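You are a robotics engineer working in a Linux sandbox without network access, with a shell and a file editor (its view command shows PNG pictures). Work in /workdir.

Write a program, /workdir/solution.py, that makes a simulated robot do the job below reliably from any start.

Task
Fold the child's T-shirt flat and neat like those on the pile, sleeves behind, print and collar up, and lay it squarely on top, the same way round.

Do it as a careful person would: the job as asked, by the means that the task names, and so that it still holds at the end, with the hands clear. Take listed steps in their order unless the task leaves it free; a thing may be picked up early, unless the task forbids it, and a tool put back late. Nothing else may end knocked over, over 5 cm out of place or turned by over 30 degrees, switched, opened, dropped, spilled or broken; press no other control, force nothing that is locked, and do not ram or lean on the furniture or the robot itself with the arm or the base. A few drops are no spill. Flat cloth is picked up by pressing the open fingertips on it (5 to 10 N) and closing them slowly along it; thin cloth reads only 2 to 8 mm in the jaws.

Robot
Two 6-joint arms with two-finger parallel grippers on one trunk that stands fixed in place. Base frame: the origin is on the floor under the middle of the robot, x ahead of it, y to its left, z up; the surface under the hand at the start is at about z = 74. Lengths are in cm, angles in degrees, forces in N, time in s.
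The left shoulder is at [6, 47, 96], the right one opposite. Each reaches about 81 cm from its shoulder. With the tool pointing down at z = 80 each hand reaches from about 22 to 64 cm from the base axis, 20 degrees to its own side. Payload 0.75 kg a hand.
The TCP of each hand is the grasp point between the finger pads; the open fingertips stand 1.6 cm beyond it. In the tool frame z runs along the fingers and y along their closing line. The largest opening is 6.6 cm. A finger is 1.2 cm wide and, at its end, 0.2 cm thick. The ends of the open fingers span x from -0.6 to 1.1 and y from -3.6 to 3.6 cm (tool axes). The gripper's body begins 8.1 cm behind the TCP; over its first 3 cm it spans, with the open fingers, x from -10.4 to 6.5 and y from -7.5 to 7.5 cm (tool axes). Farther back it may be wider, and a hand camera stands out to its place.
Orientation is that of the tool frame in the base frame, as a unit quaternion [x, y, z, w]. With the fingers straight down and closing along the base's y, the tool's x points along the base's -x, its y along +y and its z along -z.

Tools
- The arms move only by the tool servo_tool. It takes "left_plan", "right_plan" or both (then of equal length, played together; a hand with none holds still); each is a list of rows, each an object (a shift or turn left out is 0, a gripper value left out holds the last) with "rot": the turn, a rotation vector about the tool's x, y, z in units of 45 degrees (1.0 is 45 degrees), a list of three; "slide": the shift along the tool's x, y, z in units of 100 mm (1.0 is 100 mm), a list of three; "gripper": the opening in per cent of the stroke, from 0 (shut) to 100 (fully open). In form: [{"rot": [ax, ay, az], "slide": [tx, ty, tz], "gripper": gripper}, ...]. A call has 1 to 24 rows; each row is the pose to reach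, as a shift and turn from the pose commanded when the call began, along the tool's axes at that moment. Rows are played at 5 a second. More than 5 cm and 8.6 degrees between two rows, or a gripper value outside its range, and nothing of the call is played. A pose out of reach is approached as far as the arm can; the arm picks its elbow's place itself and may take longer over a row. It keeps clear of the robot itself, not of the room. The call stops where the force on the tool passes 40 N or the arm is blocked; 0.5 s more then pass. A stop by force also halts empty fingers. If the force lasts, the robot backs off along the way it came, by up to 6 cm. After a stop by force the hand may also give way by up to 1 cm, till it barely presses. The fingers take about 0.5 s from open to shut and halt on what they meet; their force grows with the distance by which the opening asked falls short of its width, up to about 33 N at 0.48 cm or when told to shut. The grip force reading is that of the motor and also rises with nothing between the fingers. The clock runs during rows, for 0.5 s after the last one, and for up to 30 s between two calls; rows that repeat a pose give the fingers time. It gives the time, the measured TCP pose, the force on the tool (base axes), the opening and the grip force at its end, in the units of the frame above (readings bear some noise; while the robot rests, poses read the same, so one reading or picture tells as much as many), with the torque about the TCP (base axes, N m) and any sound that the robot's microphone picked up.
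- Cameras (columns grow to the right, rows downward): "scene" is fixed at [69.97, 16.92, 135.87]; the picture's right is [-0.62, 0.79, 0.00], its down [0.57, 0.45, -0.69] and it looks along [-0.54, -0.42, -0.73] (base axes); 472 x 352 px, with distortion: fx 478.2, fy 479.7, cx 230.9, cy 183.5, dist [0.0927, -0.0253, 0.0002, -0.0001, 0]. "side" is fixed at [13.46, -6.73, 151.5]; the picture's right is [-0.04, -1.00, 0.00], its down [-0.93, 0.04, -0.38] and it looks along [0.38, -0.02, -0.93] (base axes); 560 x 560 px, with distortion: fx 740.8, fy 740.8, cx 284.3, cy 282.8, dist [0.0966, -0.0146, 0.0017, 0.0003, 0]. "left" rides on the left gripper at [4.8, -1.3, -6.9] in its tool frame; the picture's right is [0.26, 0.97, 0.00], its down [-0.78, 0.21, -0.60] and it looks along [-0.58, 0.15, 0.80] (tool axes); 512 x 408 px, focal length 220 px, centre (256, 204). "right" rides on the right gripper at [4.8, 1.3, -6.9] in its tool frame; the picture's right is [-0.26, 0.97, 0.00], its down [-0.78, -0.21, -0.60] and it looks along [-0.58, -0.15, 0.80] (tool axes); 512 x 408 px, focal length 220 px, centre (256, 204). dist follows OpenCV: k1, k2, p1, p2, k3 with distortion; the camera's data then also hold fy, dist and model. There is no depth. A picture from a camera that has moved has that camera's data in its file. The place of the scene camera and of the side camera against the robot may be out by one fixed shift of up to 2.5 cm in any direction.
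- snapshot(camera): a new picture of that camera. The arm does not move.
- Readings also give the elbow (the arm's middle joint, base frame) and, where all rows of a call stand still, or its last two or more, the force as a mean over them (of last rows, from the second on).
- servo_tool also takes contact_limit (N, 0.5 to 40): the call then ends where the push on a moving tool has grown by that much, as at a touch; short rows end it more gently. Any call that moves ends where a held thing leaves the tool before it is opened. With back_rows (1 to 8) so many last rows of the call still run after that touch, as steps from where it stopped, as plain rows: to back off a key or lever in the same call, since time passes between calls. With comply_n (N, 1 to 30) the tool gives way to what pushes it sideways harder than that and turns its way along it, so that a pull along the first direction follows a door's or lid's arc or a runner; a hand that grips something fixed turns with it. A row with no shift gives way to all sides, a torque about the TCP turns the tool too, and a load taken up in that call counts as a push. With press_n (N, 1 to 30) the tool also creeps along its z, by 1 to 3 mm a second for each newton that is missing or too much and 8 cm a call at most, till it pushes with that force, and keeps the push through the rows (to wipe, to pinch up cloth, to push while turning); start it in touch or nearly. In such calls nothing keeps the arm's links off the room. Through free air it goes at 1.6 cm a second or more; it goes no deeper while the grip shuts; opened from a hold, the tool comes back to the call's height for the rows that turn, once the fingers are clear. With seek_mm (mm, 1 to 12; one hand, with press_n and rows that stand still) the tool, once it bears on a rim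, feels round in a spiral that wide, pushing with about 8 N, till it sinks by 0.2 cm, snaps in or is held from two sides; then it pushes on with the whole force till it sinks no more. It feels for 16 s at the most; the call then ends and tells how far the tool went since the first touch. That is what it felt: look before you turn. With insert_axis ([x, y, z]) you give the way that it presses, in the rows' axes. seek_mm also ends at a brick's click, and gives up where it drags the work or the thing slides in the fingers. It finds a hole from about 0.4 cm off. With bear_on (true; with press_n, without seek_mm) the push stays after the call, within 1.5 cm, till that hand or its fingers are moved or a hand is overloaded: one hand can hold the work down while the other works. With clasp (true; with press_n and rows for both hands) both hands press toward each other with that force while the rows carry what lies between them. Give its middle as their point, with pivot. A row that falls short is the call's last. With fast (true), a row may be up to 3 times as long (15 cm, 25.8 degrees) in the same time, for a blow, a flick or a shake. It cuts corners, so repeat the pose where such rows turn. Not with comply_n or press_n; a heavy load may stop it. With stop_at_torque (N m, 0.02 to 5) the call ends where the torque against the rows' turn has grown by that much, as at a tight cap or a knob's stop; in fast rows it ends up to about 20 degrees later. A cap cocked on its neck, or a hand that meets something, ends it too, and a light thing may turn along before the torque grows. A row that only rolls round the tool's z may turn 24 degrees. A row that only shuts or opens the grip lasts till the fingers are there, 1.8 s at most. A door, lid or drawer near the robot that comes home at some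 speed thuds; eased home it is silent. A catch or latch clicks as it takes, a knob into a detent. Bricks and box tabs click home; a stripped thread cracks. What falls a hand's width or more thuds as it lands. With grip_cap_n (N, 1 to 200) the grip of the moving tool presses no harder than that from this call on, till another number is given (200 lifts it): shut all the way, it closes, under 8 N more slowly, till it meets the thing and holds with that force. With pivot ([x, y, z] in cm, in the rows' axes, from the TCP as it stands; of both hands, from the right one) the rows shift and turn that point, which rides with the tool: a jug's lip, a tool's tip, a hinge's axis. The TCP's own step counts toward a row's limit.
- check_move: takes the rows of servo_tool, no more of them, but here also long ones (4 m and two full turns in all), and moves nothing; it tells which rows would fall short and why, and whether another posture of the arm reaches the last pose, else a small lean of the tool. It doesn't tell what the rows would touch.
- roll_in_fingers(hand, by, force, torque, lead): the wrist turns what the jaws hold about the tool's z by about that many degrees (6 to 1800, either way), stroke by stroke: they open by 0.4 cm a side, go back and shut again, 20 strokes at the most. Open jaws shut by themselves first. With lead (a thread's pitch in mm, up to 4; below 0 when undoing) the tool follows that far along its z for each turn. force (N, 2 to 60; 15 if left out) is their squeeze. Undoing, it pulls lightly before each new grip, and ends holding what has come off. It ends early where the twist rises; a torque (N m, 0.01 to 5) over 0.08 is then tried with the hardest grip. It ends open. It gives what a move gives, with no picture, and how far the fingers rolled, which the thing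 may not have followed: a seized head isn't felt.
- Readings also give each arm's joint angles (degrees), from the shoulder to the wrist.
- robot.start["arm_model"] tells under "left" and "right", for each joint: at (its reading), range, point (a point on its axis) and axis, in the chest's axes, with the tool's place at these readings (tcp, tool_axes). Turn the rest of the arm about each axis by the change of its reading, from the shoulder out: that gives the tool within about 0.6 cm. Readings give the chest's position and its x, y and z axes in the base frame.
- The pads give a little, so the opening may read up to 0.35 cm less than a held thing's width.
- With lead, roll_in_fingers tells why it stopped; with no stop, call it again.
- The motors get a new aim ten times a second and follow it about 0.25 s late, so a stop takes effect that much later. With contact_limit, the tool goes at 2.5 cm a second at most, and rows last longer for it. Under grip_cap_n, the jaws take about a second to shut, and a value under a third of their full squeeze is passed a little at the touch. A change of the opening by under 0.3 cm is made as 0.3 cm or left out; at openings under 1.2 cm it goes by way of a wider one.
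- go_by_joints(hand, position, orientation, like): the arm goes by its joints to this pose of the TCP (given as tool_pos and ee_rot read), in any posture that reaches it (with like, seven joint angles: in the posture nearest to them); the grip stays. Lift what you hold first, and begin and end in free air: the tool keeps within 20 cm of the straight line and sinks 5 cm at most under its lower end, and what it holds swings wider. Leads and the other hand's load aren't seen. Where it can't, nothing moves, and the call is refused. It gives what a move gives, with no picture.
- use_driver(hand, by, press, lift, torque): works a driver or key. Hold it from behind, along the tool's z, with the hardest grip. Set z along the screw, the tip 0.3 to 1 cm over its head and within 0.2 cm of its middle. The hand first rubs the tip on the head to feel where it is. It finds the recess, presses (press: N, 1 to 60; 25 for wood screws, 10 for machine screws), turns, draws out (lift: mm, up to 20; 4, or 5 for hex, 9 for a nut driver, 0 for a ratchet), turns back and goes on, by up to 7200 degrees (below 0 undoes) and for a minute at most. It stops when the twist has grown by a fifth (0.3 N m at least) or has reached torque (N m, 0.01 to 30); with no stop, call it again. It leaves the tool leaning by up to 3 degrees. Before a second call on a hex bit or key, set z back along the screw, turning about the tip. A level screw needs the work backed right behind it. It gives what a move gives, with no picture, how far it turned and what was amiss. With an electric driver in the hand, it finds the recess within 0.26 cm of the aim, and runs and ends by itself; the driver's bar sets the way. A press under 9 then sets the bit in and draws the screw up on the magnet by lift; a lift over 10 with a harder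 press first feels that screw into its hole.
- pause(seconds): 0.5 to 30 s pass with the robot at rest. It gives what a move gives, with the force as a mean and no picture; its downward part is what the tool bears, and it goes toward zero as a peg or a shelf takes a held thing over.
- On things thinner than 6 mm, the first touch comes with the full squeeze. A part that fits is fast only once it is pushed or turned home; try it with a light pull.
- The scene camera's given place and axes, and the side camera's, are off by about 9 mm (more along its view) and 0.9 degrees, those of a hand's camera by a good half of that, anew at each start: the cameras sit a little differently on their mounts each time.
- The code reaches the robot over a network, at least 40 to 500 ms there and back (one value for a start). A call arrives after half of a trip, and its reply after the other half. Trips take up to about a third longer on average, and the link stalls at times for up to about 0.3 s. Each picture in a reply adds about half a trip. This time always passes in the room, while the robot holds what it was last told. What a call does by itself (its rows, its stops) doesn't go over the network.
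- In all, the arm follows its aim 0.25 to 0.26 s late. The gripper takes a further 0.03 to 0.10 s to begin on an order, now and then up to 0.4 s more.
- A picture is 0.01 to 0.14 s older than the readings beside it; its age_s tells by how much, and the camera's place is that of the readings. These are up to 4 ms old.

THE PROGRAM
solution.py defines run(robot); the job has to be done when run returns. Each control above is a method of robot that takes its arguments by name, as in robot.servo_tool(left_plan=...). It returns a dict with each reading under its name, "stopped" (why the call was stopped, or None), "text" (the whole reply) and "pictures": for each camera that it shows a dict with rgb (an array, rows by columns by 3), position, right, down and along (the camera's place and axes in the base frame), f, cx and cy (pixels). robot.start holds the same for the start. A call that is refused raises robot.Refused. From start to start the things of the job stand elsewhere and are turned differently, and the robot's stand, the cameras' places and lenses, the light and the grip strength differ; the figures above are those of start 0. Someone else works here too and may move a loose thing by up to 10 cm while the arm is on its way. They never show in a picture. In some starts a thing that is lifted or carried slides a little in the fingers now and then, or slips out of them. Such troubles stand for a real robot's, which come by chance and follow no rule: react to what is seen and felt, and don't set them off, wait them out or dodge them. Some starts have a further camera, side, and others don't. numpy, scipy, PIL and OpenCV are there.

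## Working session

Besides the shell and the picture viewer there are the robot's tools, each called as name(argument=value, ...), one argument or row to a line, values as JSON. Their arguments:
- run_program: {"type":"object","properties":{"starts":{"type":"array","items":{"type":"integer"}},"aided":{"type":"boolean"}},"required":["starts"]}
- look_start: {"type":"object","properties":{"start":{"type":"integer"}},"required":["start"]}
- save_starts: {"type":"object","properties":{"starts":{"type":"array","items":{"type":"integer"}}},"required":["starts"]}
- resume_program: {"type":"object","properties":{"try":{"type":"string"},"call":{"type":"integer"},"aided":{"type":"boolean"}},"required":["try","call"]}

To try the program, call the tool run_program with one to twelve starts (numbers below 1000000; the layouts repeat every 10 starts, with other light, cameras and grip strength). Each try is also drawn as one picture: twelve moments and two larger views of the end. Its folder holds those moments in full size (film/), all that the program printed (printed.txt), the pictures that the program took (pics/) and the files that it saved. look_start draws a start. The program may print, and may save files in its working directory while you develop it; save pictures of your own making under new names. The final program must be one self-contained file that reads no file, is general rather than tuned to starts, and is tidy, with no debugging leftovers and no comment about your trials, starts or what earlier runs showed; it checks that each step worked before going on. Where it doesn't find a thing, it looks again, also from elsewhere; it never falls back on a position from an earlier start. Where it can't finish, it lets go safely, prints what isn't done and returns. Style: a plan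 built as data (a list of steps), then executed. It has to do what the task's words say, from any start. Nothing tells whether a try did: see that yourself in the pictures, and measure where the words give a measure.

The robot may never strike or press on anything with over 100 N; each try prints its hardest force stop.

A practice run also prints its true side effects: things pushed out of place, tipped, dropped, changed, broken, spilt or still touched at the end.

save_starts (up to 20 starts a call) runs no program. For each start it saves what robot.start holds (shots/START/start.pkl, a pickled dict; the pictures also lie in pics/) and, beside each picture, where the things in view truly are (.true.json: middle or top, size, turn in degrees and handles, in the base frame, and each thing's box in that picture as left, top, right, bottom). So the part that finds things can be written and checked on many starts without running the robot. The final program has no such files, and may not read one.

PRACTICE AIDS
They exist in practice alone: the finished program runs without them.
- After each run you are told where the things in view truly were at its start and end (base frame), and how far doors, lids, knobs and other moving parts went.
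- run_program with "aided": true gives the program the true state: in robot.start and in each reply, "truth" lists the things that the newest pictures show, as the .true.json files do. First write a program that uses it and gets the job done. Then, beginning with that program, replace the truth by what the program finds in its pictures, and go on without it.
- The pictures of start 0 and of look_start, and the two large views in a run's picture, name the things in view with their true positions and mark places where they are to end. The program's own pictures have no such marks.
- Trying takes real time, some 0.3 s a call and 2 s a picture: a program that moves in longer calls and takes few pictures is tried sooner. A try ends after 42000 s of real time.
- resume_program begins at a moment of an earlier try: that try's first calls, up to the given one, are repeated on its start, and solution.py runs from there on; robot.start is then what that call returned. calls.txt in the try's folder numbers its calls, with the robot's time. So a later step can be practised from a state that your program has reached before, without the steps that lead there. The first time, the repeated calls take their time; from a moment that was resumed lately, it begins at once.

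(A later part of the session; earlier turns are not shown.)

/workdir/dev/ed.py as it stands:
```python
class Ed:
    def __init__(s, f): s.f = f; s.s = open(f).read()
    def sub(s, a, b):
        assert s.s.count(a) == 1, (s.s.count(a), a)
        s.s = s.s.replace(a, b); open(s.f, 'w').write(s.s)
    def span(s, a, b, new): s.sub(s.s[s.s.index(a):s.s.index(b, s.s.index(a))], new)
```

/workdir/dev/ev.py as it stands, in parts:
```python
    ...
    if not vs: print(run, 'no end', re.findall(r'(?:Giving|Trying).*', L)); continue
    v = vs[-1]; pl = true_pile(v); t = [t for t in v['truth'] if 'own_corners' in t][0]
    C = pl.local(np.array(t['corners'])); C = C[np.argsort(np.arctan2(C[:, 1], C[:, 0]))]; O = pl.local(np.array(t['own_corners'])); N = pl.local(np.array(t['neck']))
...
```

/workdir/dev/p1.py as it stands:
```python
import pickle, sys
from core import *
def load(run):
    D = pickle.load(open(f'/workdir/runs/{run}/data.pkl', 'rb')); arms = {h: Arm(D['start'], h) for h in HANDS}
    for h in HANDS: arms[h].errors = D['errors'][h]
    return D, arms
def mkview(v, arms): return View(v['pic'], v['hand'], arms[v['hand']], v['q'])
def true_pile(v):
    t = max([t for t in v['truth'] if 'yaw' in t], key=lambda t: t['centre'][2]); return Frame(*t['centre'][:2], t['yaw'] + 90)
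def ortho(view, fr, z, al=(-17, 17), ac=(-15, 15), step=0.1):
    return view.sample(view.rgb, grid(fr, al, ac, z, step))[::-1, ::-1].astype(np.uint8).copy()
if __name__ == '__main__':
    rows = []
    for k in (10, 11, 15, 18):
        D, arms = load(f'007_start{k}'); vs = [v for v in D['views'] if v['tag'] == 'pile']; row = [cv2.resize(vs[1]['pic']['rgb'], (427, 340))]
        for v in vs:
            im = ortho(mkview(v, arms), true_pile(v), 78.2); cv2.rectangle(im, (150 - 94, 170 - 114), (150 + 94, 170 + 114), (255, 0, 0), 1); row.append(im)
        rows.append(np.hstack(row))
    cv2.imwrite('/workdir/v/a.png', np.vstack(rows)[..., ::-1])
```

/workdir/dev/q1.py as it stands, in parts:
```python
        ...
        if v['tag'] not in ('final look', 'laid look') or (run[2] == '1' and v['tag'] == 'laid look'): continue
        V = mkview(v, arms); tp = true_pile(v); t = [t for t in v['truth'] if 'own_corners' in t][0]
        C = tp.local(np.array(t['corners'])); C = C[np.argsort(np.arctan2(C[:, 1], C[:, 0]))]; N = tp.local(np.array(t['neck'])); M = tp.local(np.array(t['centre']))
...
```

run_program(
  starts=[50,52,62,58,68,63,71,65,54,56,57,59],
  aided=true,
)

```text
start 50: the program ran to its end; ended at 204 s after 133 calls; force stops 0; side effects: none; picture: runs/014_start50/film.png
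truly, at the start (base frame, cm): teal class t-shirt middle [42.6, -0.9, 74.2], its own corners (two of the hem, then the upper outer ends) [[20.0, -18.2, 74.2], [19.0, 15.1, 74.2], [53.3, 24.7, 74.3], [54.8, -25.7, 74.3]], the middle of its top edge [62.9, -0.3, 74.2], 100% lying open; folded class t-shirt middle [41.9, -45.9, 77.1], turned -74.0 degrees; folded class t-shirt middle [42.8, -44.7, 75.0], turned -77.0 degrees
truly, at the end (base frame, cm): teal class t-shirt middle [40.6, -45.2, 79.3], its own corners (two of the hem, then the upper outer ends) [[47.1, -38.2, 79.2], [47.3, -47.8, 79.5], [43.9, -41.5, 80.4], [44.7, -37.4, 79.1]], the middle of its top edge [51.7, -43.2, 78.3], 30% lying open; folded class t-shirt middle [41.8, -46.0, 77.1], turned -74.0 degrees; folded class t-shirt middle [42.8, -44.7, 75.0], turned -77.0 degrees

start 52: the program ran to its end; ended at 259 s after 144 calls; force stops 0; side effects: none; picture: runs/014_start52/film.png
truly, at the start (base frame, cm): teal class t-shirt middle [48.4, 10.6, 74.2], its own corners (two of the hem, then the upper outer ends) [[26.3, -7.4, 74.2], [24.3, 25.8, 74.2], [58.4, 36.4, 74.3], [61.3, -14.0, 74.3]], the middle of its top edge [68.7, 11.7, 74.2], 100% lying open; folded class t-shirt middle [43.3, -32.3, 77.1], turned -106.0 degrees; folded class t-shirt middle [44.3, -32.2, 75.0], turned -109.0 degrees
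truly, at the end (base frame, cm): teal class t-shirt middle [43.1, -32.0, 79.3], its own corners (two of the hem, then the upper outer ends) [[54.7, -30.1, 79.5], [49.8, -38.6, 78.7], [48.1, -30.0, 79.6], [45.5, -37.4, 80.1]], the middle of its top edge [52.7, -34.9, 78.3], 28% lying open; folded class t-shirt middle [43.3, -32.3, 77.1], turned -107.0 degrees; folded class t-shirt middle [44.3, -32.2, 75.0], turned -109.0 degrees

start 62: the program ran to its end; ended at 241 s after 133 calls; force stops 0; side effects: none; picture: runs/014_start62/film.png
truly, at the start (base frame, cm): teal class t-shirt middle [48.4, 10.6, 74.2], its own corners (two of the hem, then the upper outer ends) [[26.3, -7.4, 74.2], [24.3, 25.8, 74.2], [58.4, 36.4, 74.3], [61.3, -14.0, 74.3]], the middle of its top edge [68.7, 11.7, 74.2], 100% lying open; folded class t-shirt middle [43.3, -32.3, 77.1], turned -106.0 degrees; folded class t-shirt middle [44.3, -32.2, 75.0], turned -109.0 degrees
truly, at the end (base frame, cm): teal class t-shirt middle [41.3, -32.4, 79.4], its own corners (two of the hem, then the upper outer ends) [[51.3, -32.0, 79.1], [47.9, -39.3, 79.3], [45.0, -30.8, 80.6], [43.0, -34.3, 78.6]], the middle of its top edge [51.9, -35.3, 78.3], 28% lying open

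start 58: the program ran to its end; ended at 302 s after 193 calls; force stops 0; side effects: none; picture: runs/014_start58/film.png
truly, at the start (base frame, cm): teal class t-shirt middle [48.7, 9.4, 74.2], its own corners (two of the hem, then the upper outer ends) [[22.2, -1.1, 74.2], [30.2, 31.2, 74.2], [65.9, 31.2, 74.3], [53.8, -17.8, 74.3]], the middle of its top edge [68.4, 4.6, 74.2], 100% lying open; folded class t-shirt middle [42.3, -28.5, 77.1], turned -91.0 degrees; folded class t-shirt middle [43.3, -28.3, 75.0], turned -94.0 degrees
truly, at the end (base frame, cm): teal class t-shirt middle [41.2, -29.5, 79.3], its own corners (two of the hem, then the upper outer ends) [[49.7, -23.7, 79.1], [48.9, -33.6, 79.1], [44.0, -25.9, 79.2], [45.1, -32.6, 79.3]], the middle of its top edge [52.5, -30.1, 78.4], 30% lying open; folded class t-shirt middle [42.3, -28.5, 77.1], turned -91.0 degrees; folded class t-shirt middle [43.3, -28.3, 75.0], turned -94.0 degrees

start 68: the program ran to its end; ended at 224 s after 144 calls; force stops 0; side effects: none; picture: runs/014_start68/film.png
truly, at the start (base frame, cm): teal class t-shirt middle [48.7, 9.4, 74.2], its own corners (two of the hem, then the upper outer ends) [[22.2, -1.1, 74.2], [30.2, 31.2, 74.2], [65.9, 31.2, 74.3], [53.8, -17.8, 74.3]], the middle of its top edge [68.4, 4.6, 74.2], 100% lying open; folded class t-shirt middle [42.3, -28.5, 77.1], turned -91.0 degrees; folded class t-shirt middle [43.3, -28.3, 75.0], turned -94.0 degrees
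truly, at the end (base frame, cm): teal class t-shirt middle [41.8, -27.9, 79.3], its own corners (two of the hem, then the upper outer ends) [[50.8, -24.5, 79.2], [49.9, -32.2, 79.0], [44.9, -23.6, 79.6], [44.1, -31.7, 78.9]], the middle of its top edge [53.2, -28.4, 78.3], 29% lying open; folded class t-shirt middle [42.3, -28.5, 77.1], turned -91.0 degrees; folded class t-shirt middle [43.3, -28.3, 75.0], turned -94.0 degrees

start 63: the program ran to its end; ended at 276 s after 136 calls; force stops 0; side effects: none; picture: runs/014_start63/film.png
truly, at the start (base frame, cm): teal class t-shirt middle [45.1, 9.2, 74.2], its own corners (two of the hem, then the upper outer ends) [[24.0, -10.0, 74.2], [20.2, 23.1, 74.2], [53.7, 35.5, 74.3], [59.3, -14.6, 74.3]], the middle of its top edge [65.3, 11.4, 74.2], 100% lying open; folded class t-shirt middle [41.5, -40.5, 77.1], turned -104.0 degrees; folded class t-shirt middle [42.5, -40.6, 75.0], turned -107.0 degrees
truly, at the end (base frame, cm): teal class t-shirt middle [40.4, -40.1, 79.3], its own corners (two of the hem, then the upper outer ends) [[49.8, -38.5, 79.1], [47.4, -47.9, 79.0], [44.6, -38.0, 80.4], [42.5, -43.7, 78.7]], the middle of its top edge [50.8, -43.3, 78.3], 29% lying open; folded class t-shirt middle [41.5, -40.6, 77.1], turned -104.0 degrees; folded class t-shirt middle [42.5, -40.6, 75.0], turned -107.0 degrees

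start 71: the program ran to its end; ended at 191 s after 133 calls; force stops 0; side effects: none; picture: runs/014_start71/film.png
truly, at the start (base frame, cm): teal class t-shirt middle [42.3, 14.7, 74.2], its own corners (two of the hem, then the upper outer ends) [[19.4, -2.3, 74.2], [18.9, 31.0, 74.2], [53.3, 40.1, 74.2], [54.2, -10.3, 74.3]], the middle of its top edge [62.6, 15.0, 74.2], 100% lying open; folded class t-shirt middle [45.2, -32.6, 77.1], turned -118.0 degrees; folded class t-shirt middle [46.1, -32.3, 75.0], turned -121.0 degrees
truly, at the end (base frame, cm): teal class t-shirt middle [43.3, -32.1, 79.4], its own corners (two of the hem, then the upper outer ends) [[52.7, -33.8, 79.2], [48.9, -39.3, 79.1], [47.9, -30.3, 80.5], [49.1, -29.0, 79.4]], the middle of its top edge [53.0, -37.3, 78.3], 29% lying open; folded class t-shirt middle [45.2, -32.7, 77.1], turned -119.0 degrees; folded class t-shirt middle [46.1, -32.3, 75.0], turned -121.0 degrees

start 65: the program ran to its end; ended at 254 s after 144 calls; force stops 0; side effects: none; picture: runs/014_start65/film.png
truly, at the start (base frame, cm): teal class t-shirt middle [43.8, -12.1, 74.2], its own corners (two of the hem, then the upper outer ends) [[22.1, -30.6, 74.2], [19.4, 2.5, 74.2], [53.2, 13.9, 74.3], [57.3, -36.4, 74.3]], the middle of its top edge [64.0, -10.5, 74.2], 100% lying open; folded class t-shirt middle [51.1, -56.3, 77.1], turned -106.0 degrees; folded class t-shirt middle [52.1, -56.2, 75.0], turned -108.0 degrees
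truly, at the end (base frame, cm): teal class t-shirt middle [50.9, -54.7, 79.3], its own corners (two of the hem, then the upper outer ends) [[61.1, -53.0, 79.2], [58.1, -61.1, 79.5], [55.2, -51.4, 79.5], [53.2, -58.8, 79.4]], the middle of its top edge [61.0, -58.8, 78.3], 28% lying open; folded class t-shirt middle [51.1, -56.3, 77.1], turned -106.0 degrees; folded class t-shirt middle [52.1, -56.2, 75.0], turned -108.0 degrees

start 54: the program ran to its end; ended at 224 s after 133 calls; force stops 0; side effects: none; picture: runs/014_start54/film.png
truly, at the start (base frame, cm): teal class t-shirt middle [47.2, 14.1, 74.2], its own corners (two of the hem, then the upper outer ends) [[27.6, -6.6, 74.2], [21.3, 26.1, 74.2], [53.7, 41.1, 74.3], [63.2, -8.5, 74.3]], the middle of its top edge [67.1, 18.0, 74.2], 100% lying open; folded class t-shirt middle [48.2, -34.6, 77.1], turned -62.0 degrees; folded class t-shirt middle [48.8, -34.2, 75.0], turned -65.0 degrees
truly, at the end (base frame, cm): teal class t-shirt middle [47.0, -34.6, 79.4], its own corners (two of the hem, then the upper outer ends) [[53.2, -27.2, 79.2], [57.0, -34.0, 78.7], [48.6, -30.2, 80.5], [49.7, -29.0, 79.1]], the middle of its top edge [56.3, -29.5, 78.3], 29% lying open; folded class t-shirt middle [48.2, -34.7, 77.1], turned -62.0 degrees; folded class t-shirt middle [48.8, -34.2, 75.0], turned -65.0 degrees

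start 56: the program ran to its end; ended at 257 s after 133 calls; force stops 0; side effects: none; picture: runs/014_start56/film.png
truly, at the start (base frame, cm): teal class t-shirt middle [46.0, -8.2, 74.2], its own corners (two of the hem, then the upper outer ends) [[23.5, -25.7, 74.2], [22.3, 7.6, 74.2], [56.6, 17.5, 74.3], [58.4, -33.0, 74.3]], the middle of its top edge [66.3, -7.4, 74.2], 100% lying open; folded class t-shirt middle [38.8, -52.4, 77.1], turned -70.0 degrees; folded class t-shirt middle [39.6, -51.4, 75.0], turned -73.0 degrees
truly, at the end (base frame, cm): teal class t-shirt middle [37.2, -52.2, 79.3], its own corners (two of the hem, then the upper outer ends) [[43.9, -45.2, 79.1], [45.8, -54.0, 78.9], [38.2, -46.9, 79.8], [42.0, -48.5, 78.7]], the middle of its top edge [47.8, -47.8, 78.3], 29% lying open; folded class t-shirt middle [38.7, -52.4, 77.1], turned -70.0 degrees; folded class t-shirt middle [39.6, -51.4, 75.0], turned -73.0 degrees

start 57: the program ran to its end; ended at 256 s after 141 calls; force stops 0; side effects: none; picture: runs/014_start57/film.png
truly, at the start (base frame, cm): teal class t-shirt middle [42.8, -4.3, 74.2], its own corners (two of the hem, then the upper outer ends) [[20.8, -22.5, 74.2], [18.6, 10.7, 74.2], [52.6, 21.6, 74.3], [56.0, -28.8, 74.3]], the middle of its top edge [63.0, -3.0, 74.2], 100% lying open; folded class t-shirt middle [43.7, -50.3, 77.1], turned -65.0 degrees; folded class t-shirt middle [44.4, -49.7, 75.0], turned -68.0 degrees
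truly, at the end (base frame, cm): teal class t-shirt middle [43.1, -50.4, 79.3], its own corners (two of the hem, then the upper outer ends) [[50.0, -44.0, 79.2], [51.8, -49.8, 79.6], [44.2, -46.0, 79.4], [47.8, -52.8, 79.2]], the middle of its top edge [53.2, -45.9, 78.3], 29% lying open; folded class t-shirt middle [43.7, -50.4, 77.1], turned -65.0 degrees; folded class t-shirt middle [44.4, -49.7, 75.0], turned -68.0 degrees

start 59: the program ran to its end; ended at 269 s after 144 calls; force stops 0; side effects: none; picture: runs/014_start59/film.png
truly, at the start (base frame, cm): teal class t-shirt middle [43.3, 3.6, 74.2], its own corners (two of the hem, then the upper outer ends) [[20.5, -13.4, 74.2], [19.9, 19.9, 74.2], [54.4, 29.0, 74.3], [55.2, -21.4, 74.3]], the middle of its top edge [63.6, 4.0, 74.2], 100% lying open; folded class t-shirt middle [39.6, -35.3, 77.1], turned -72.0 degrees; folded class t-shirt middle [40.5, -34.2, 75.0], turned -75.0 degrees
truly, at the end (base frame, cm): teal class t-shirt middle [38.7, -34.2, 79.2], its own corners (two of the hem, then the upper outer ends) [[45.6, -28.5, 79.1], [47.0, -35.3, 79.1], [39.8, -30.2, 79.8], [43.1, -30.5, 78.6]], the middle of its top edge [49.9, -31.9, 78.3], 30% lying open; folded class t-shirt middle [39.6, -35.3, 77.1], turned -72.0 degrees; folded class t-shirt middle [40.5, -34.2, 75.0], turned -75.0 degrees
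```

```bash
cd /workdir/dev && sed -i "s/tp = true_pile(v)/tp = true_pile(v)/" ev.py && python3 - <<'E'
from ed import Ed
e = Ed('ev.py')
if 'pl = true_pile(v);' in e.s:
    e.sub("pl = true_pile(v);", "pl = true_pile([w for w in D['views'] if w['n'] <= v['n'] and any('yaw' in t and t['centre'][2] > 76 for t in w['truth'])][-1]);")
E
R=$(cd ../runs; ls -d 014_*); T='smooth look' python3 ev.py /tmp/a.png $R; python3 ev.py /tmp/b.png $R; for r in $R; do echo $r; grep -E '^(CAL|SHORT|STROKE|Trying|Giving|The |Not )|STOP' ../runs/$r/log.txt | cut -c1-130; done; python3 -c "
import cv2, numpy as np
a, b = cv2.imread('/tmp/a.png'), cv2.imread('/tmp/b.png'); cv2.imwrite('/tmp/ab.png', np.vstack([a[:320], b[:320], a[320:], b[320:]]))"
```

```text
start50   along [-10.3 -10.1   9.2   9.9] across [-7.6 -9.1 10.4 10.7] neck [ 10.3   0.2] 0.1 hem [ 7.1  6.1  4.9 -3.3] cuffs [ 3.7  7.5] top [4.1, 3.6] 3.7 
start52   along [-10.2 -12.3   8.8   6.8] across [-9.7 -8.2 10.7  7.5] neck [ 8.7  1. ] 0.1 hem [ 8.4  5.9  7.4 -4. ] cuffs [ 3.4 -4.5] top [4.6, 4.3] 3.4 
start54   along [-10.2 -10.4  10.    8.8] across [-8.5 -8.2 10.6 10.1] neck [ 9.9  1.2] 0.1 hem [ 7.9  4.2  8.  -3.6] cuffs [ 3.9  4.3] top [3.9, 3.9] 3.5 
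start56   along [-10.  -11.4  10.4   8.7] across [-8.4 -7.8  9.9  9.1] neck [ 10.1   1.3] 0.1 hem [ 7.4  5.1  6.1 -3.8] cuffs [ 5.4  2.6] top [3.7, 3.4] 4.0 
start57   along [ -9.9 -12.1  10.3   8. ] across [-9.6 -8.1 10.   8.6] neck [ 9.4  0.9] 0.1 hem [ 7.   3.4  6.8 -2.5] cuffs [ 3.7 -3.8] top [3.5, 3.3] 3.6 
start58   along [-10.1 -10.9   9.3   9.2] across [-10.1 -10.4   8.7   8.6] neck [10.2 -1.4] 0.2 hem [ 7.3  4.9  6.7 -5. ] cuffs [ 2.6 -4.1] top [3.6, 3.2] 3.9 ['Trying again to smooth it: the shirt has moved.', 'Trying again to smooth it: the shirt has moved.', 'Trying again to smooth it: the shirt has moved.', 'Trying again to smooth it: the shirt has moved.', 'Trying again to smooth it: the shirt has moved.', 'Trying again to smooth it: the shirt has moved.', 'Trying again to smooth it: the shirt has moved.', 'Trying again to smooth it: the shirt has moved.', 'Giving up: the shirt has moved.']
start59   along [-10.7  -9.3   9.   10.6] across [ -7.6 -11.1   8.2  10.5] neck [10.5 -2.1] 0.1 hem [ 7.8  2.7  6.6 -4. ] cuffs [ 3.2  1.9] top [3.7, 3.6] 4.0 
start62   along [-10.7 -11.4   8.8   8.3] across [-9.1 -9.3  9.2  8.5] neck [ 9.3 -0.1] 0.1 hem [ 7.7  2.6  6.5 -5.2] cuffs [ 2.1 -1.9] top [4.4, 3.7] 4.0 
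start63   along [ -9.9 -10.2   9.8   8.3] across [-7.6 -9.5 10.3  9.5] neck [ 10.2   0.2] 0.1 hem [ 7.7  4.   7.5 -5.8] cuffs [ 3.2 -2.8] top [3.8, 3.8] 4.2 
start65   along [-10.2  -7.9   9.1   9.5] across [ -7.7 -10.4  10.5  10.6] neck [10.3 -1.6] 0.1 hem [ 8.9  3.8  7.8 -4.8] cuffs [ 4.2 -3.3] top [4.2, 4.2] 4.7 
start68   along [ -9.8 -12.3   9.6   6.5] across [-9.6 -8.6 10.4  7.6] neck [ 9.4  0.1] 0.1 hem [ 6.6  3.6  6.4 -4.1] cuffs [ 4.2 -3.7] top [3.3, 3.2] 4.4 
start71   along [-10.6 -11.1   9.6   8.4] across [-8.9 -9.3  8.9  8.6] neck [ 9.4  0. ] 0.1 hem [ 7.2  2.6  6.5 -4. ] cuffs [ 3.6  5.2] top [3.6, 3.3] 3.8 
start50   along [-11.3 -10.2   8.9  10. ] across [-7.9 -9.2 10.3 10.8] neck [10.3 -0. ] 0.1 hem [ 7.2  6.   4.8 -3.2] cuffs [ 3.7  7.5] top [4.1, 3.6] 3.3 
start52   along [-10.5 -10.1   8.7  10. ] across [-8.3 -8.9  9.7  9.4] neck [ 9.7  0.3] 0.1 hem [10.3  5.4  8.1 -4.1] cuffs [ 3.6 -4.2] top [4.6, 4.3] 3.5 
start54   along [-10.7 -10.8   9.2   8.2] across [-8.9 -8.6 10.9 10. ] neck [ 9.6  0.8] 0.1 hem [ 7.9  4.3  8.1 -3.5] cuffs [ 3.8  4.3] top [3.9, 3.9] 3.6 
start56   along [-10.6 -11.6  10.2   8.6] across [-8.7 -8.1 10.   8.7] neck [ 10.1   1.2] 0.1 hem [ 7.3  5.   6.1 -3.9] cuffs [ 5.3  2.5] top [3.7, 3.4] 3.3 
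start57   along [-10.5 -10.2  10.1   9.9] across [-8.7 -9.3  9.4 10. ] neck [ 10.5   0.1] 0.1 hem [ 8.4  3.1  7.6 -2.9] cuffs [ 3.8 -3.9] top [3.5, 3.3] 2.9 
014_start58 no end ['Trying again to smooth it: the shirt has moved.', 'Trying again to smooth it: the shirt has moved.', 'Trying again to smooth it: the shirt has moved.', 'Trying again to smooth it: the shirt has moved.', 'Trying again to smooth it: the shirt has moved.', 'Trying again to smooth it: the shirt has moved.', 'Trying again to smooth it: the shirt has moved.', 'Trying again to smooth it: the shirt has moved.', 'Giving up: the shirt has moved.']
start59   along [-10.5 -10.1   9.8  10.2] across [-7.5 -9.1 10.5 11.2] neck [ 10.8   0.1] 0.1 hem [ 7.8  4.6  7.  -2.3] cuffs [ 4.8  3.5] top [3.7, 3.6] 3.1 
start62   along [-11.8 -11.7   8.2   8. ] across [-9.4 -9.6  9.3  8.3] neck [ 9.1 -0.3] 0.1 hem [ 7.5  2.7  6.4 -5.3] cuffs [ 2.  -1.9] top [4.4, 3.7] 3.7 
start63   along [-11.  -10.8   8.7   8.3] across [ -7.8 -10.   10.3   9.7] neck [ 9.7 -0.4] 0.1 hem [ 7.5  4.   7.5 -5.7] cuffs [ 3.3 -2.8] top [3.8, 3.8] 3.5 
start65   along [-10.4  -8.4   9.2   8.9] across [-7.3 -8.5 11.4 11.2] neck [ 10.2   0.3] 0.1 hem [ 8.7  5.9  8.1 -2.7] cuffs [ 5.8 -1.8] top [4.2, 4.2] 4.0 
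start68   along [-10.  -10.8  10.2   9.7] across [-8.6 -8.3 10.   9. ] neck [ 10.9   0.3] 0.1 hem [ 8.4  4.1  7.7 -3.6] cuffs [ 4.9 -3.2] top [3.3, 3.2] 3.4 
start71   along [-11.7 -11.7   8.6   7.5] across [-9.4 -9.5  9.5  8.1] neck [ 9.1 -0.2] 0.1 hem [ 7.1  2.7  6.4 -4. ] cuffs [ 3.4  5.1] top [3.6, 3.3] 3.2 
014_start50
CAL (41.6, -1.2) h 2.9 [1.   1.   1.   1.   1.   1.   0.98 1.   1.   1.   0.97] {'left': array([-1.19,  1.11, -1.74,  2.51,  4.46,
SHORT [[0.5, 0.6], [0.6, 0.0], [0.0, 0.4], [0.0, 0.0]]
STROKE 0 [1.   0.57]
SHORT [[0.0, 0.7], [0.4, 0.0], [0.3, 0.0], [0.0, 0.1]]
The shirt lies folded on the pile.
014_start52
CAL (47.5, 10.4) h 3.1 [1.   1.   1.   1.   1.   1.   1.   1.   1.   0.98 0.96] {'left': array([ 0.31,  0.23,  0.49,  0.96, -1.64,
SHORT [[0.6, 0.0], [0.0, 1.7], [0.0, 0.8], [1.4, 0.0]]
STROKE 0 [1.  0.5]
SHORT [[0.0, 0.0], [0.0, 1.6], [0.5, 0.1], [1.8, 0.0]]
STROKE 3 [1.84 0.  ]
SHORT [[0.3, 0.4], [0.9, 0.0], [0.0, 0.0], [0.0, 0.4]]
The shirt lies folded on the pile.
014_start54
CAL (46.6, 14.1) h 10.6 [1.   1.   1.   1.   1.   1.   1.   1.   1.   1.   0.98] {'left': array([ 1.26,  0.11, -0.36, -3.1 , -0.98
SHORT [[0.5, 0.0], [0.0, 0.3], [0.0, 0.8], [0.4, 0.0]]
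STROKE 0 [1.  0.5]
SHORT [[0.0, 0.0], [0.0, 0.1], [0.1, 0.4], [0.5, 0.0]]
The shirt lies folded on the pile.
014_start56
CAL (45.3, -8.3) h 1.7 [1.   1.   1.   1.   1.   1.   1.   1.   1.   1.   0.96] {'left': array([ 0.94, -0.56,  0.8 , -1.24, -1.6 ,
SHORT [[0.8, 0.0], [0.1, 0.0], [0.0, 1.0], [0.0, 0.0]]
STROKE 0 [1.  0.5]
SHORT [[0.4, 0.0], [0.0, 0.3], [0.0, 1.1], [0.6, 0.0]]
The shirt lies folded on the pile.
014_start57
CAL (42.0, -4.5) h 3.8 [1.   1.   1.   1.   1.   1.   1.   1.   1.   1.   0.99] {'left': array([ 0.6 , -0.26,  0.07, -1.66,  0.15,
SHORT [[0.9, 0.0], [0.0, 1.2], [0.0, 1.0], [0.9, 0.0]]
STROKE 0 [1.  0.5]
SHORT [[0.2, 0.0], [0.0, 1.2], [0.0, 0.6], [1.3, 0.0]]
STROKE 3 [1.32 0.  ]
SHORT [[0.5, 0.1], [0.9, 0.0], [0.0, 0.0], [0.0, 0.3]]
The shirt lies folded on the pile.
014_start58
CAL (48.2, 9.9) h -14.0 [0.89 0.7  1.   1.   0.87 1.   1.   1.   0.86 1.   0.98] {'left': array([ 0.58, -0.01,  0.19, -1.71, -1.05
SHORT [[0.2, 0.0], [0.0, 1.4], [0.0, 0.0], [0.2, 1.0]]
STROKE 0 [1.  0.5]
Trying again to smooth it: the shirt has moved.
SHORT [[0.2, 0.0], [0.0, 1.4], [0.0, 0.0], [0.2, 1.0]]
STROKE 0 [1.  0.5]
Trying again to smooth it: the shirt has moved.
SHORT [[0.2, 0.0], [0.0, 1.5], [0.0, 0.0], [0.2, 0.9]]
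STROKE 0 [1.  0.5]
Trying again to smooth it: the shirt has moved.
SHORT [[0.3, 0.0], [0.0, 1.5], [0.0, 0.0], [0.2, 0.9]]
STROKE 0 [1.  0.5]
Trying again to smooth it: the shirt has moved.
SHORT [[0.2, 0.0], [0.0, 1.4], [0.0, 0.0], [0.2, 1.0]]
STROKE 0 [1.  0.5]
Trying again to smooth it: the shirt has moved.
SHORT [[0.3, 0.0], [0.0, 1.5], [0.0, 0.0], [0.2, 0.8]]
STROKE 0 [1.  0.5]
Trying again to smooth it: the shirt has moved.
SHORT [[0.3, 0.0], [0.0, 1.5], [0.0, 0.0], [0.3, 0.8]]
STROKE 0 [1.  0.5]
Trying again to smooth it: the shirt has moved.
SHORT [[0.3, 0.0], [0.0, 1.5], [0.0, 0.0], [0.3, 0.8]]
STROKE 0 [1.  0.5]
Trying again to smooth it: the shirt has moved.
SHORT [[0.4, 0.0], [0.0, 1.5], [0.0, 0.0], [0.3, 0.7]]
STROKE 0 [1.  0.5]
Giving up: the shirt has moved.
Not done: smooth it; square it up.
014_start59
CAL (42.4, 3.7) h 0.8 [1.   0.89 1.   1.   0.94 1.   1.   1.   1.   1.   0.98] {'left': array([ 0.87, -0.41,  0.6 , -2.46, -0.88, 
SHORT [[0.1, 0.1], [1.3, 0.0], [0.0, 0.0], [0.0, 1.5]]
STROKE 0 [1.  0.5]
SHORT [[0.0, 0.2], [1.3, 0.0], [0.5, 0.0], [0.0, 1.9]]
STROKE 3 [0.   1.88]
SHORT [[0.6, 0.7], [0.9, 0.0], [0.0, 0.3], [0.0, 0.0]]
The shirt lies folded on the pile.
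014_start62
CAL (47.8, 10.3) h 2.9 [1.   1.   1.   1.   1.   1.   1.   1.   1.   1.   0.99] {'left': array([ 0.43, -0.47, -0.3 ,  0.78, -0.74,
SHORT [[0.0, 0.0], [0.0, 1.4], [0.0, 0.0], [0.6, 0.5]]
STROKE 0 [1.  0.5]
SHORT [[0.0, 0.0], [0.0, 1.1], [0.8, 0.0], [0.8, 1.1]]
The shirt lies folded on the pile.
014_start63
CAL (44.1, 9.3) h 5.9 [1.   1.   1.   1.   1.   0.95 1.   1.   1.   1.   1.  ] {'left': array([ 2.49, -0.17,  0.02, -6.39, -0.45, 
SHORT [[0.7, 0.0], [0.8, 0.1], [0.0, 0.0], [0.0, 0.3]]
STROKE 0 [1.  0.5]
SHORT [[0.0, 0.0], [0.4, 0.2], [0.1, 0.0], [0.0, 0.7]]
The shirt lies folded on the pile.
014_start65
CAL (43.0, -12.1) h 4.8 [1.   1.   1.   1.   1.   1.   1.   1.   1.   1.   1.   0.99] {'left': array([ 0.27, -0.31,  0.56, -0.92, 
SHORT [[0.1, 0.6], [1.6, 0.0], [0.0, 0.0], [0.0, 1.3]]
STROKE 0 [1.   0.63]
SHORT [[0.0, 0.8], [1.6, 0.0], [1.2, 0.0], [0.0, 2.5]]
STROKE 3 [0.   2.49]
SHORT [[0.1, 0.9], [0.8, 0.0], [0.0, 0.0], [0.0, 0.0]]
The shirt lies folded on the pile.
014_start68
CAL (48.1, 9.6) h -14.0 [0.85 0.75 1.   1.   0.9  1.   0.97 1.   0.89 1.   1.  ] {'left': array([ 0.88, -0.24,  0.22, -1.77, -1.04
SHORT [[0.9, 0.0], [0.0, 1.6], [0.0, 0.8], [1.1, 0.0]]
STROKE 0 [1.  0.5]
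SHORT [[0.1, 0.0], [0.0, 1.4], [0.0, 0.4], [1.4, 0.0]]
STROKE 3 [1.41 0.  ]
SHORT [[1.0, 0.0], [0.7, 0.0], [0.0, 0.4], [0.0, 0.0]]
The shirt lies folded on the pile.
014_start71
CAL (41.0, 14.8) h 1.0 [1.   1.   1.   1.   1.   0.98 1.   1.   1.   1.   0.99] {'left': array([ 0.06, -0.33,  0.02, -0.33,  1.86,
SHORT [[0.0, 0.0], [0.0, 0.5], [0.0, 0.0], [0.0, 0.4]]
STROKE 0 [1.  0.5]
SHORT [[0.0, 0.0], [0.0, 0.6], [0.9, 0.0], [0.6, 0.9]]
The shirt lies folded on the pile.
```

View /tmp/ab.png

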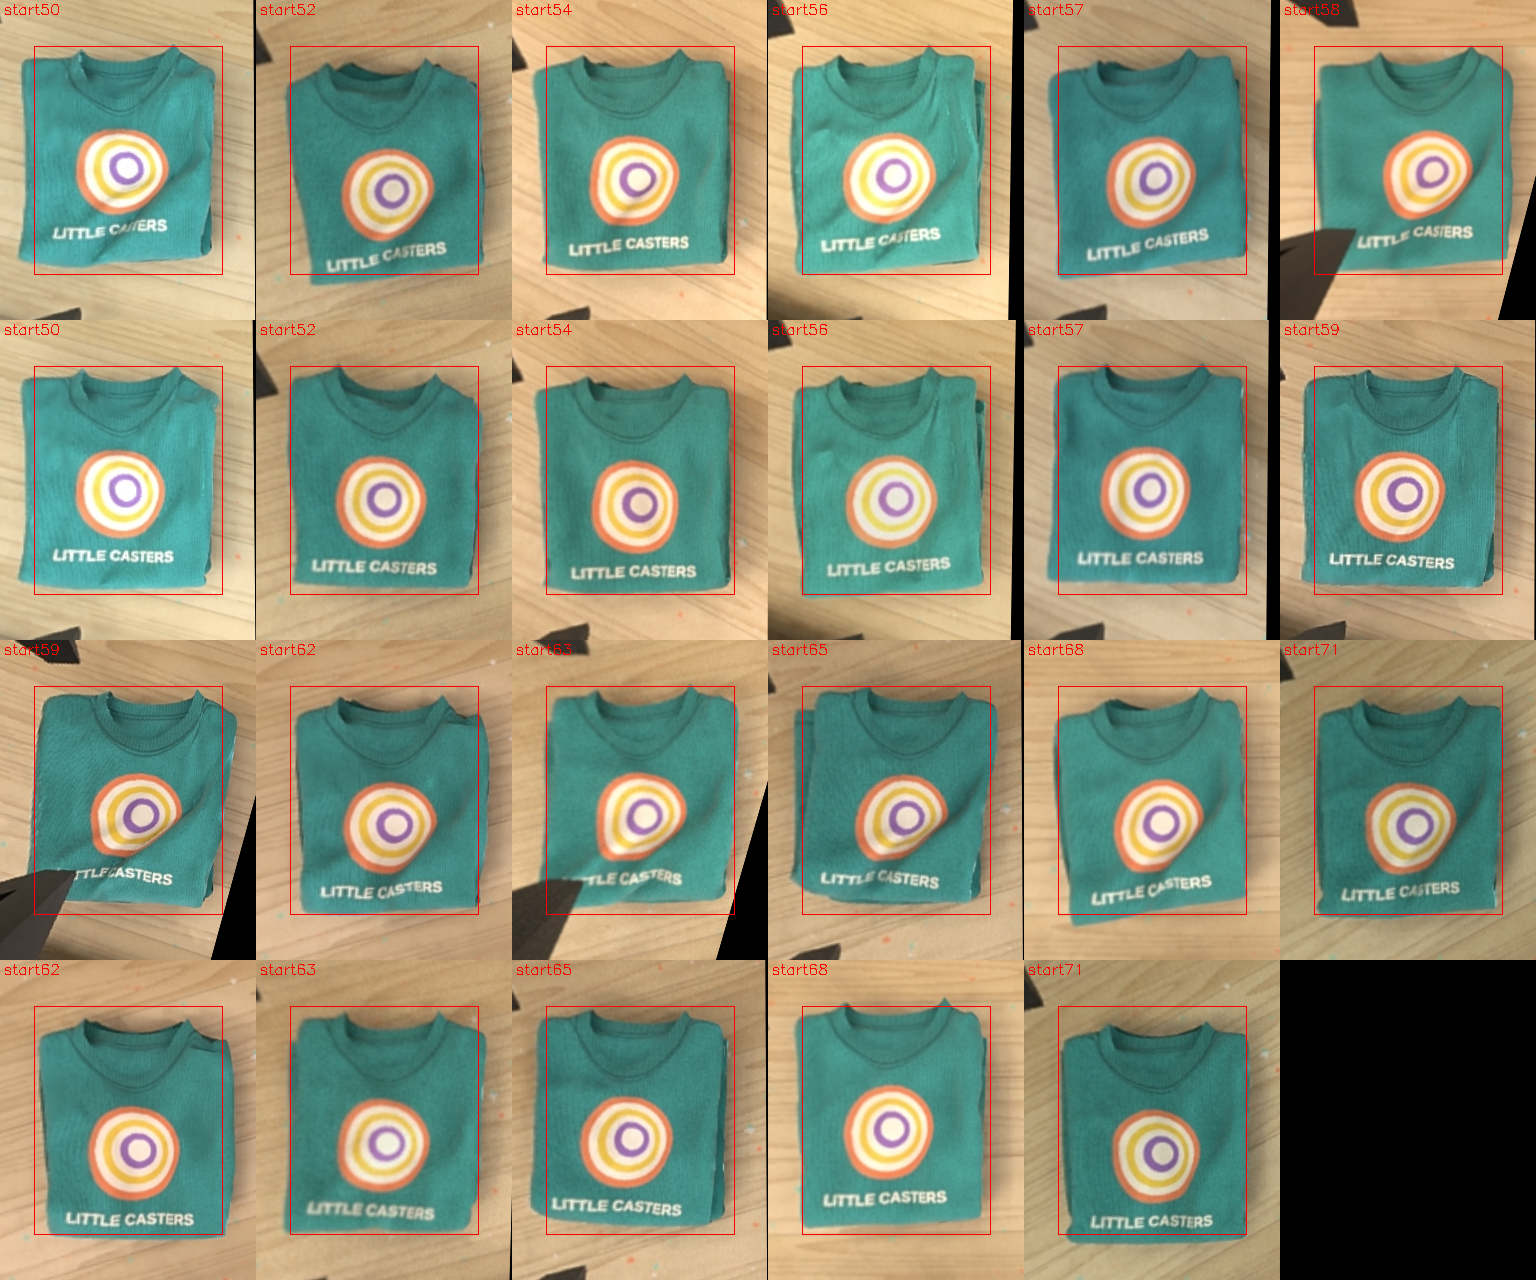

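```bash
cd /workdir/dev && grep -n -E 'smooth' ../runs/014_start58/log.txt | cut -c1-200 | sed -n 1,22p; for r in ../runs/014_*; do echo -n "$(basename $r): "; grep -E 'COMPARE (smooth|final) slide' $r/log.txt | cut -d' ' -f4- | tr '\n' '|'; echo; done; python3 - <<'E'
from p1 import *
D, arms = load('014_start58'); vs = [v for v in D['views'] if v['tag'].startswith('smooth')][:3]; ims = []
for v in vs:
    V = mkview(v, arms); m = np.zeros_like(V.rgb); m[V.cloth] = (0, 200, 200); m[V.table] = (200, 120, 0); ims.append(np.vstack([V.rgb, m]))
cv2.imwrite('/tmp/c.png', np.hstack(ims)[..., ::-1])
E
```

```text
113:[122] smooth look t=200.2 real=21 | r p=[ 39.5 -32.5 108. ] e=[-0.7 -0.1 0.3] re=[ 0.4 0.8 -0.3] F=[-1.7, -0.3, -5.9] w=6.6 g=0.1
114:FIT smooth look guess (42.5, -28.0) h -1.1 -> (42.6, -29.2) h 0.0 [22.32 19.52] TRUE corners [[49.7, -23.7], [48.9, -33.6], [44.0, -25.9], [45.1, -32.6]] neck [52.5, -30.1, 78.4] top 82.1 open 0.3
115:COMPARE smooth look 2 0 0.88
118:[124] smooth slide t=204.6 real=9 | r p=[ 35. -33.3 87. ] e=[-0.5 0.4 1. ] re=[ 1.1 -0.8 -0.1] F=[0.9, 0.0, 5.3] w=3.99 g=0.1
119:COMPARE smooth slide 1 1 0.56
120:FIT smooth slide guess (42.6, -29.2) h 0.0 -> (44.9, -30.0) h 0.2 [] TRUE corners [[49.7, -23.7], [48.9, -33.6], [44.0, -25.9], [45.1, -32.6]] neck [52.5, -30.1, 78.4] top 82.1 open 0.3
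121:[126] smooth look t=208.2 real=8 | r p=[ 41.6 -33. 101.1] e=[-0.9 0.1 0.6] re=[ 0.9 -0. -0.2] F=[-9.2, -2.8, -3.8] w=6.39 g=0.1
122:FIT smooth look guess (42.6, -29.2) h 0.0 -> (43.3, -30.8) h 0.4 [22.32 19.52] TRUE corners [[49.7, -23.7], [48.9, -33.6], [44.0, -25.9], [45.1, -32.6]] neck [52.5, -30.1, 78.4] top 82.1 open 0.3
123:COMPARE smooth look 2 0 0.8
124:Trying again to smooth it: the shirt has moved.
125:[128] smooth look t=209.6 real=4 | r p=[ 42.3 -34.5 101.1] e=[-0.9 0.2 0.6] re=[ 0.9 0.3 -0.1] F=[-9.7, -2.9, -3.8] w=6.39 g=0.0
126:FIT smooth look guess (43.3, -30.8) h 0.4 -> (43.2, -30.8) h 0.4 [22.32 19.52] TRUE corners [[49.7, -23.7], [48.9, -33.6], [44.0, -25.9], [45.1, -32.6]] neck [52.5, -30.1, 78.4] top 82.1 open 0.3
127:COMPARE smooth look 2 0 0.77
128:[130] smooth look t=211.4 real=4 | r p=[ 39.6 -32.3 107.6] e=[-0.6 0.1 -0.1] re=[ 0.2 1.3 -0.3] F=[2.4, 0.5, -5.5] w=6.39 g=0.1
129:FIT smooth look guess (42.5, -28.0) h -1.1 -> (42.5, -29.2) h 0.1 [22.3  19.51] TRUE corners [[49.7, -23.7], [48.9, -33.6], [44.0, -25.9], [45.1, -32.6]] neck [52.5, -30.1, 78.4] top 82.1 open 0.3
130:COMPARE smooth look 1 1 0.89
133:[132] smooth slide t=215.6 real=10 | r p=[ 35. -33.4 86.9] e=[-0.5 0.3 0.9] re=[ 1.1 -0.3 0.2] F=[1.0, -0.5, 4.1] w=3.99 g=0.2
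134:COMPARE smooth slide 0 1 0.57
135:FIT smooth slide guess (42.5, -29.2) h 0.1 -> (44.9, -30.0) h 0.3 [] TRUE corners [[49.7, -23.7], [48.9, -33.6], [44.0, -25.9], [45.1, -32.6]] neck [52.5, -30.1, 78.4] top 82.1 open 0.3
136:[134] smooth look t=219.3 real=9 | r p=[ 41.7 -33.1 101.1] e=[-0.8 0.1 0.6] re=[ 0.8 0.2 -0.3] F=[-9.6, -3.9, -5.3] w=6.39 g=0.1
137:FIT smooth look guess (42.5, -29.2) h 0.1 -> (43.2, -30.8) h 0.4 [22.3  19.51] TRUE corners [[49.7, -23.7], [48.9, -33.6], [44.0, -25.9], [45.1, -32.6]] neck [52.5, -30.1, 78.4] top 82.1 open 0.3
138:COMPARE smooth look 3 0 0.77
014_start50: 0 0 0.57|
014_start52: 0 0 0.6|0 0 0.53|
014_start54: 0 0 0.57|
014_start56: 0 0 0.55|
014_start57: 0 0 0.55|0 0 0.47|
014_start58: 1 1 0.56|0 1 0.57|0 1 0.57|0 1 0.57|0 1 0.58|0 1 0.56|1 1 0.56|0 1 0.57|1 1 0.57|
014_start59: 1 0 0.58|0 0 0.53|
014_start62: 1 0 0.58|
014_start63: 0 0 0.62|
014_start65: 0 0 0.58|0 0 0.53|
014_start68: 0 0 0.59|0 0 0.55|
014_start71: 0 0 0.6|
```

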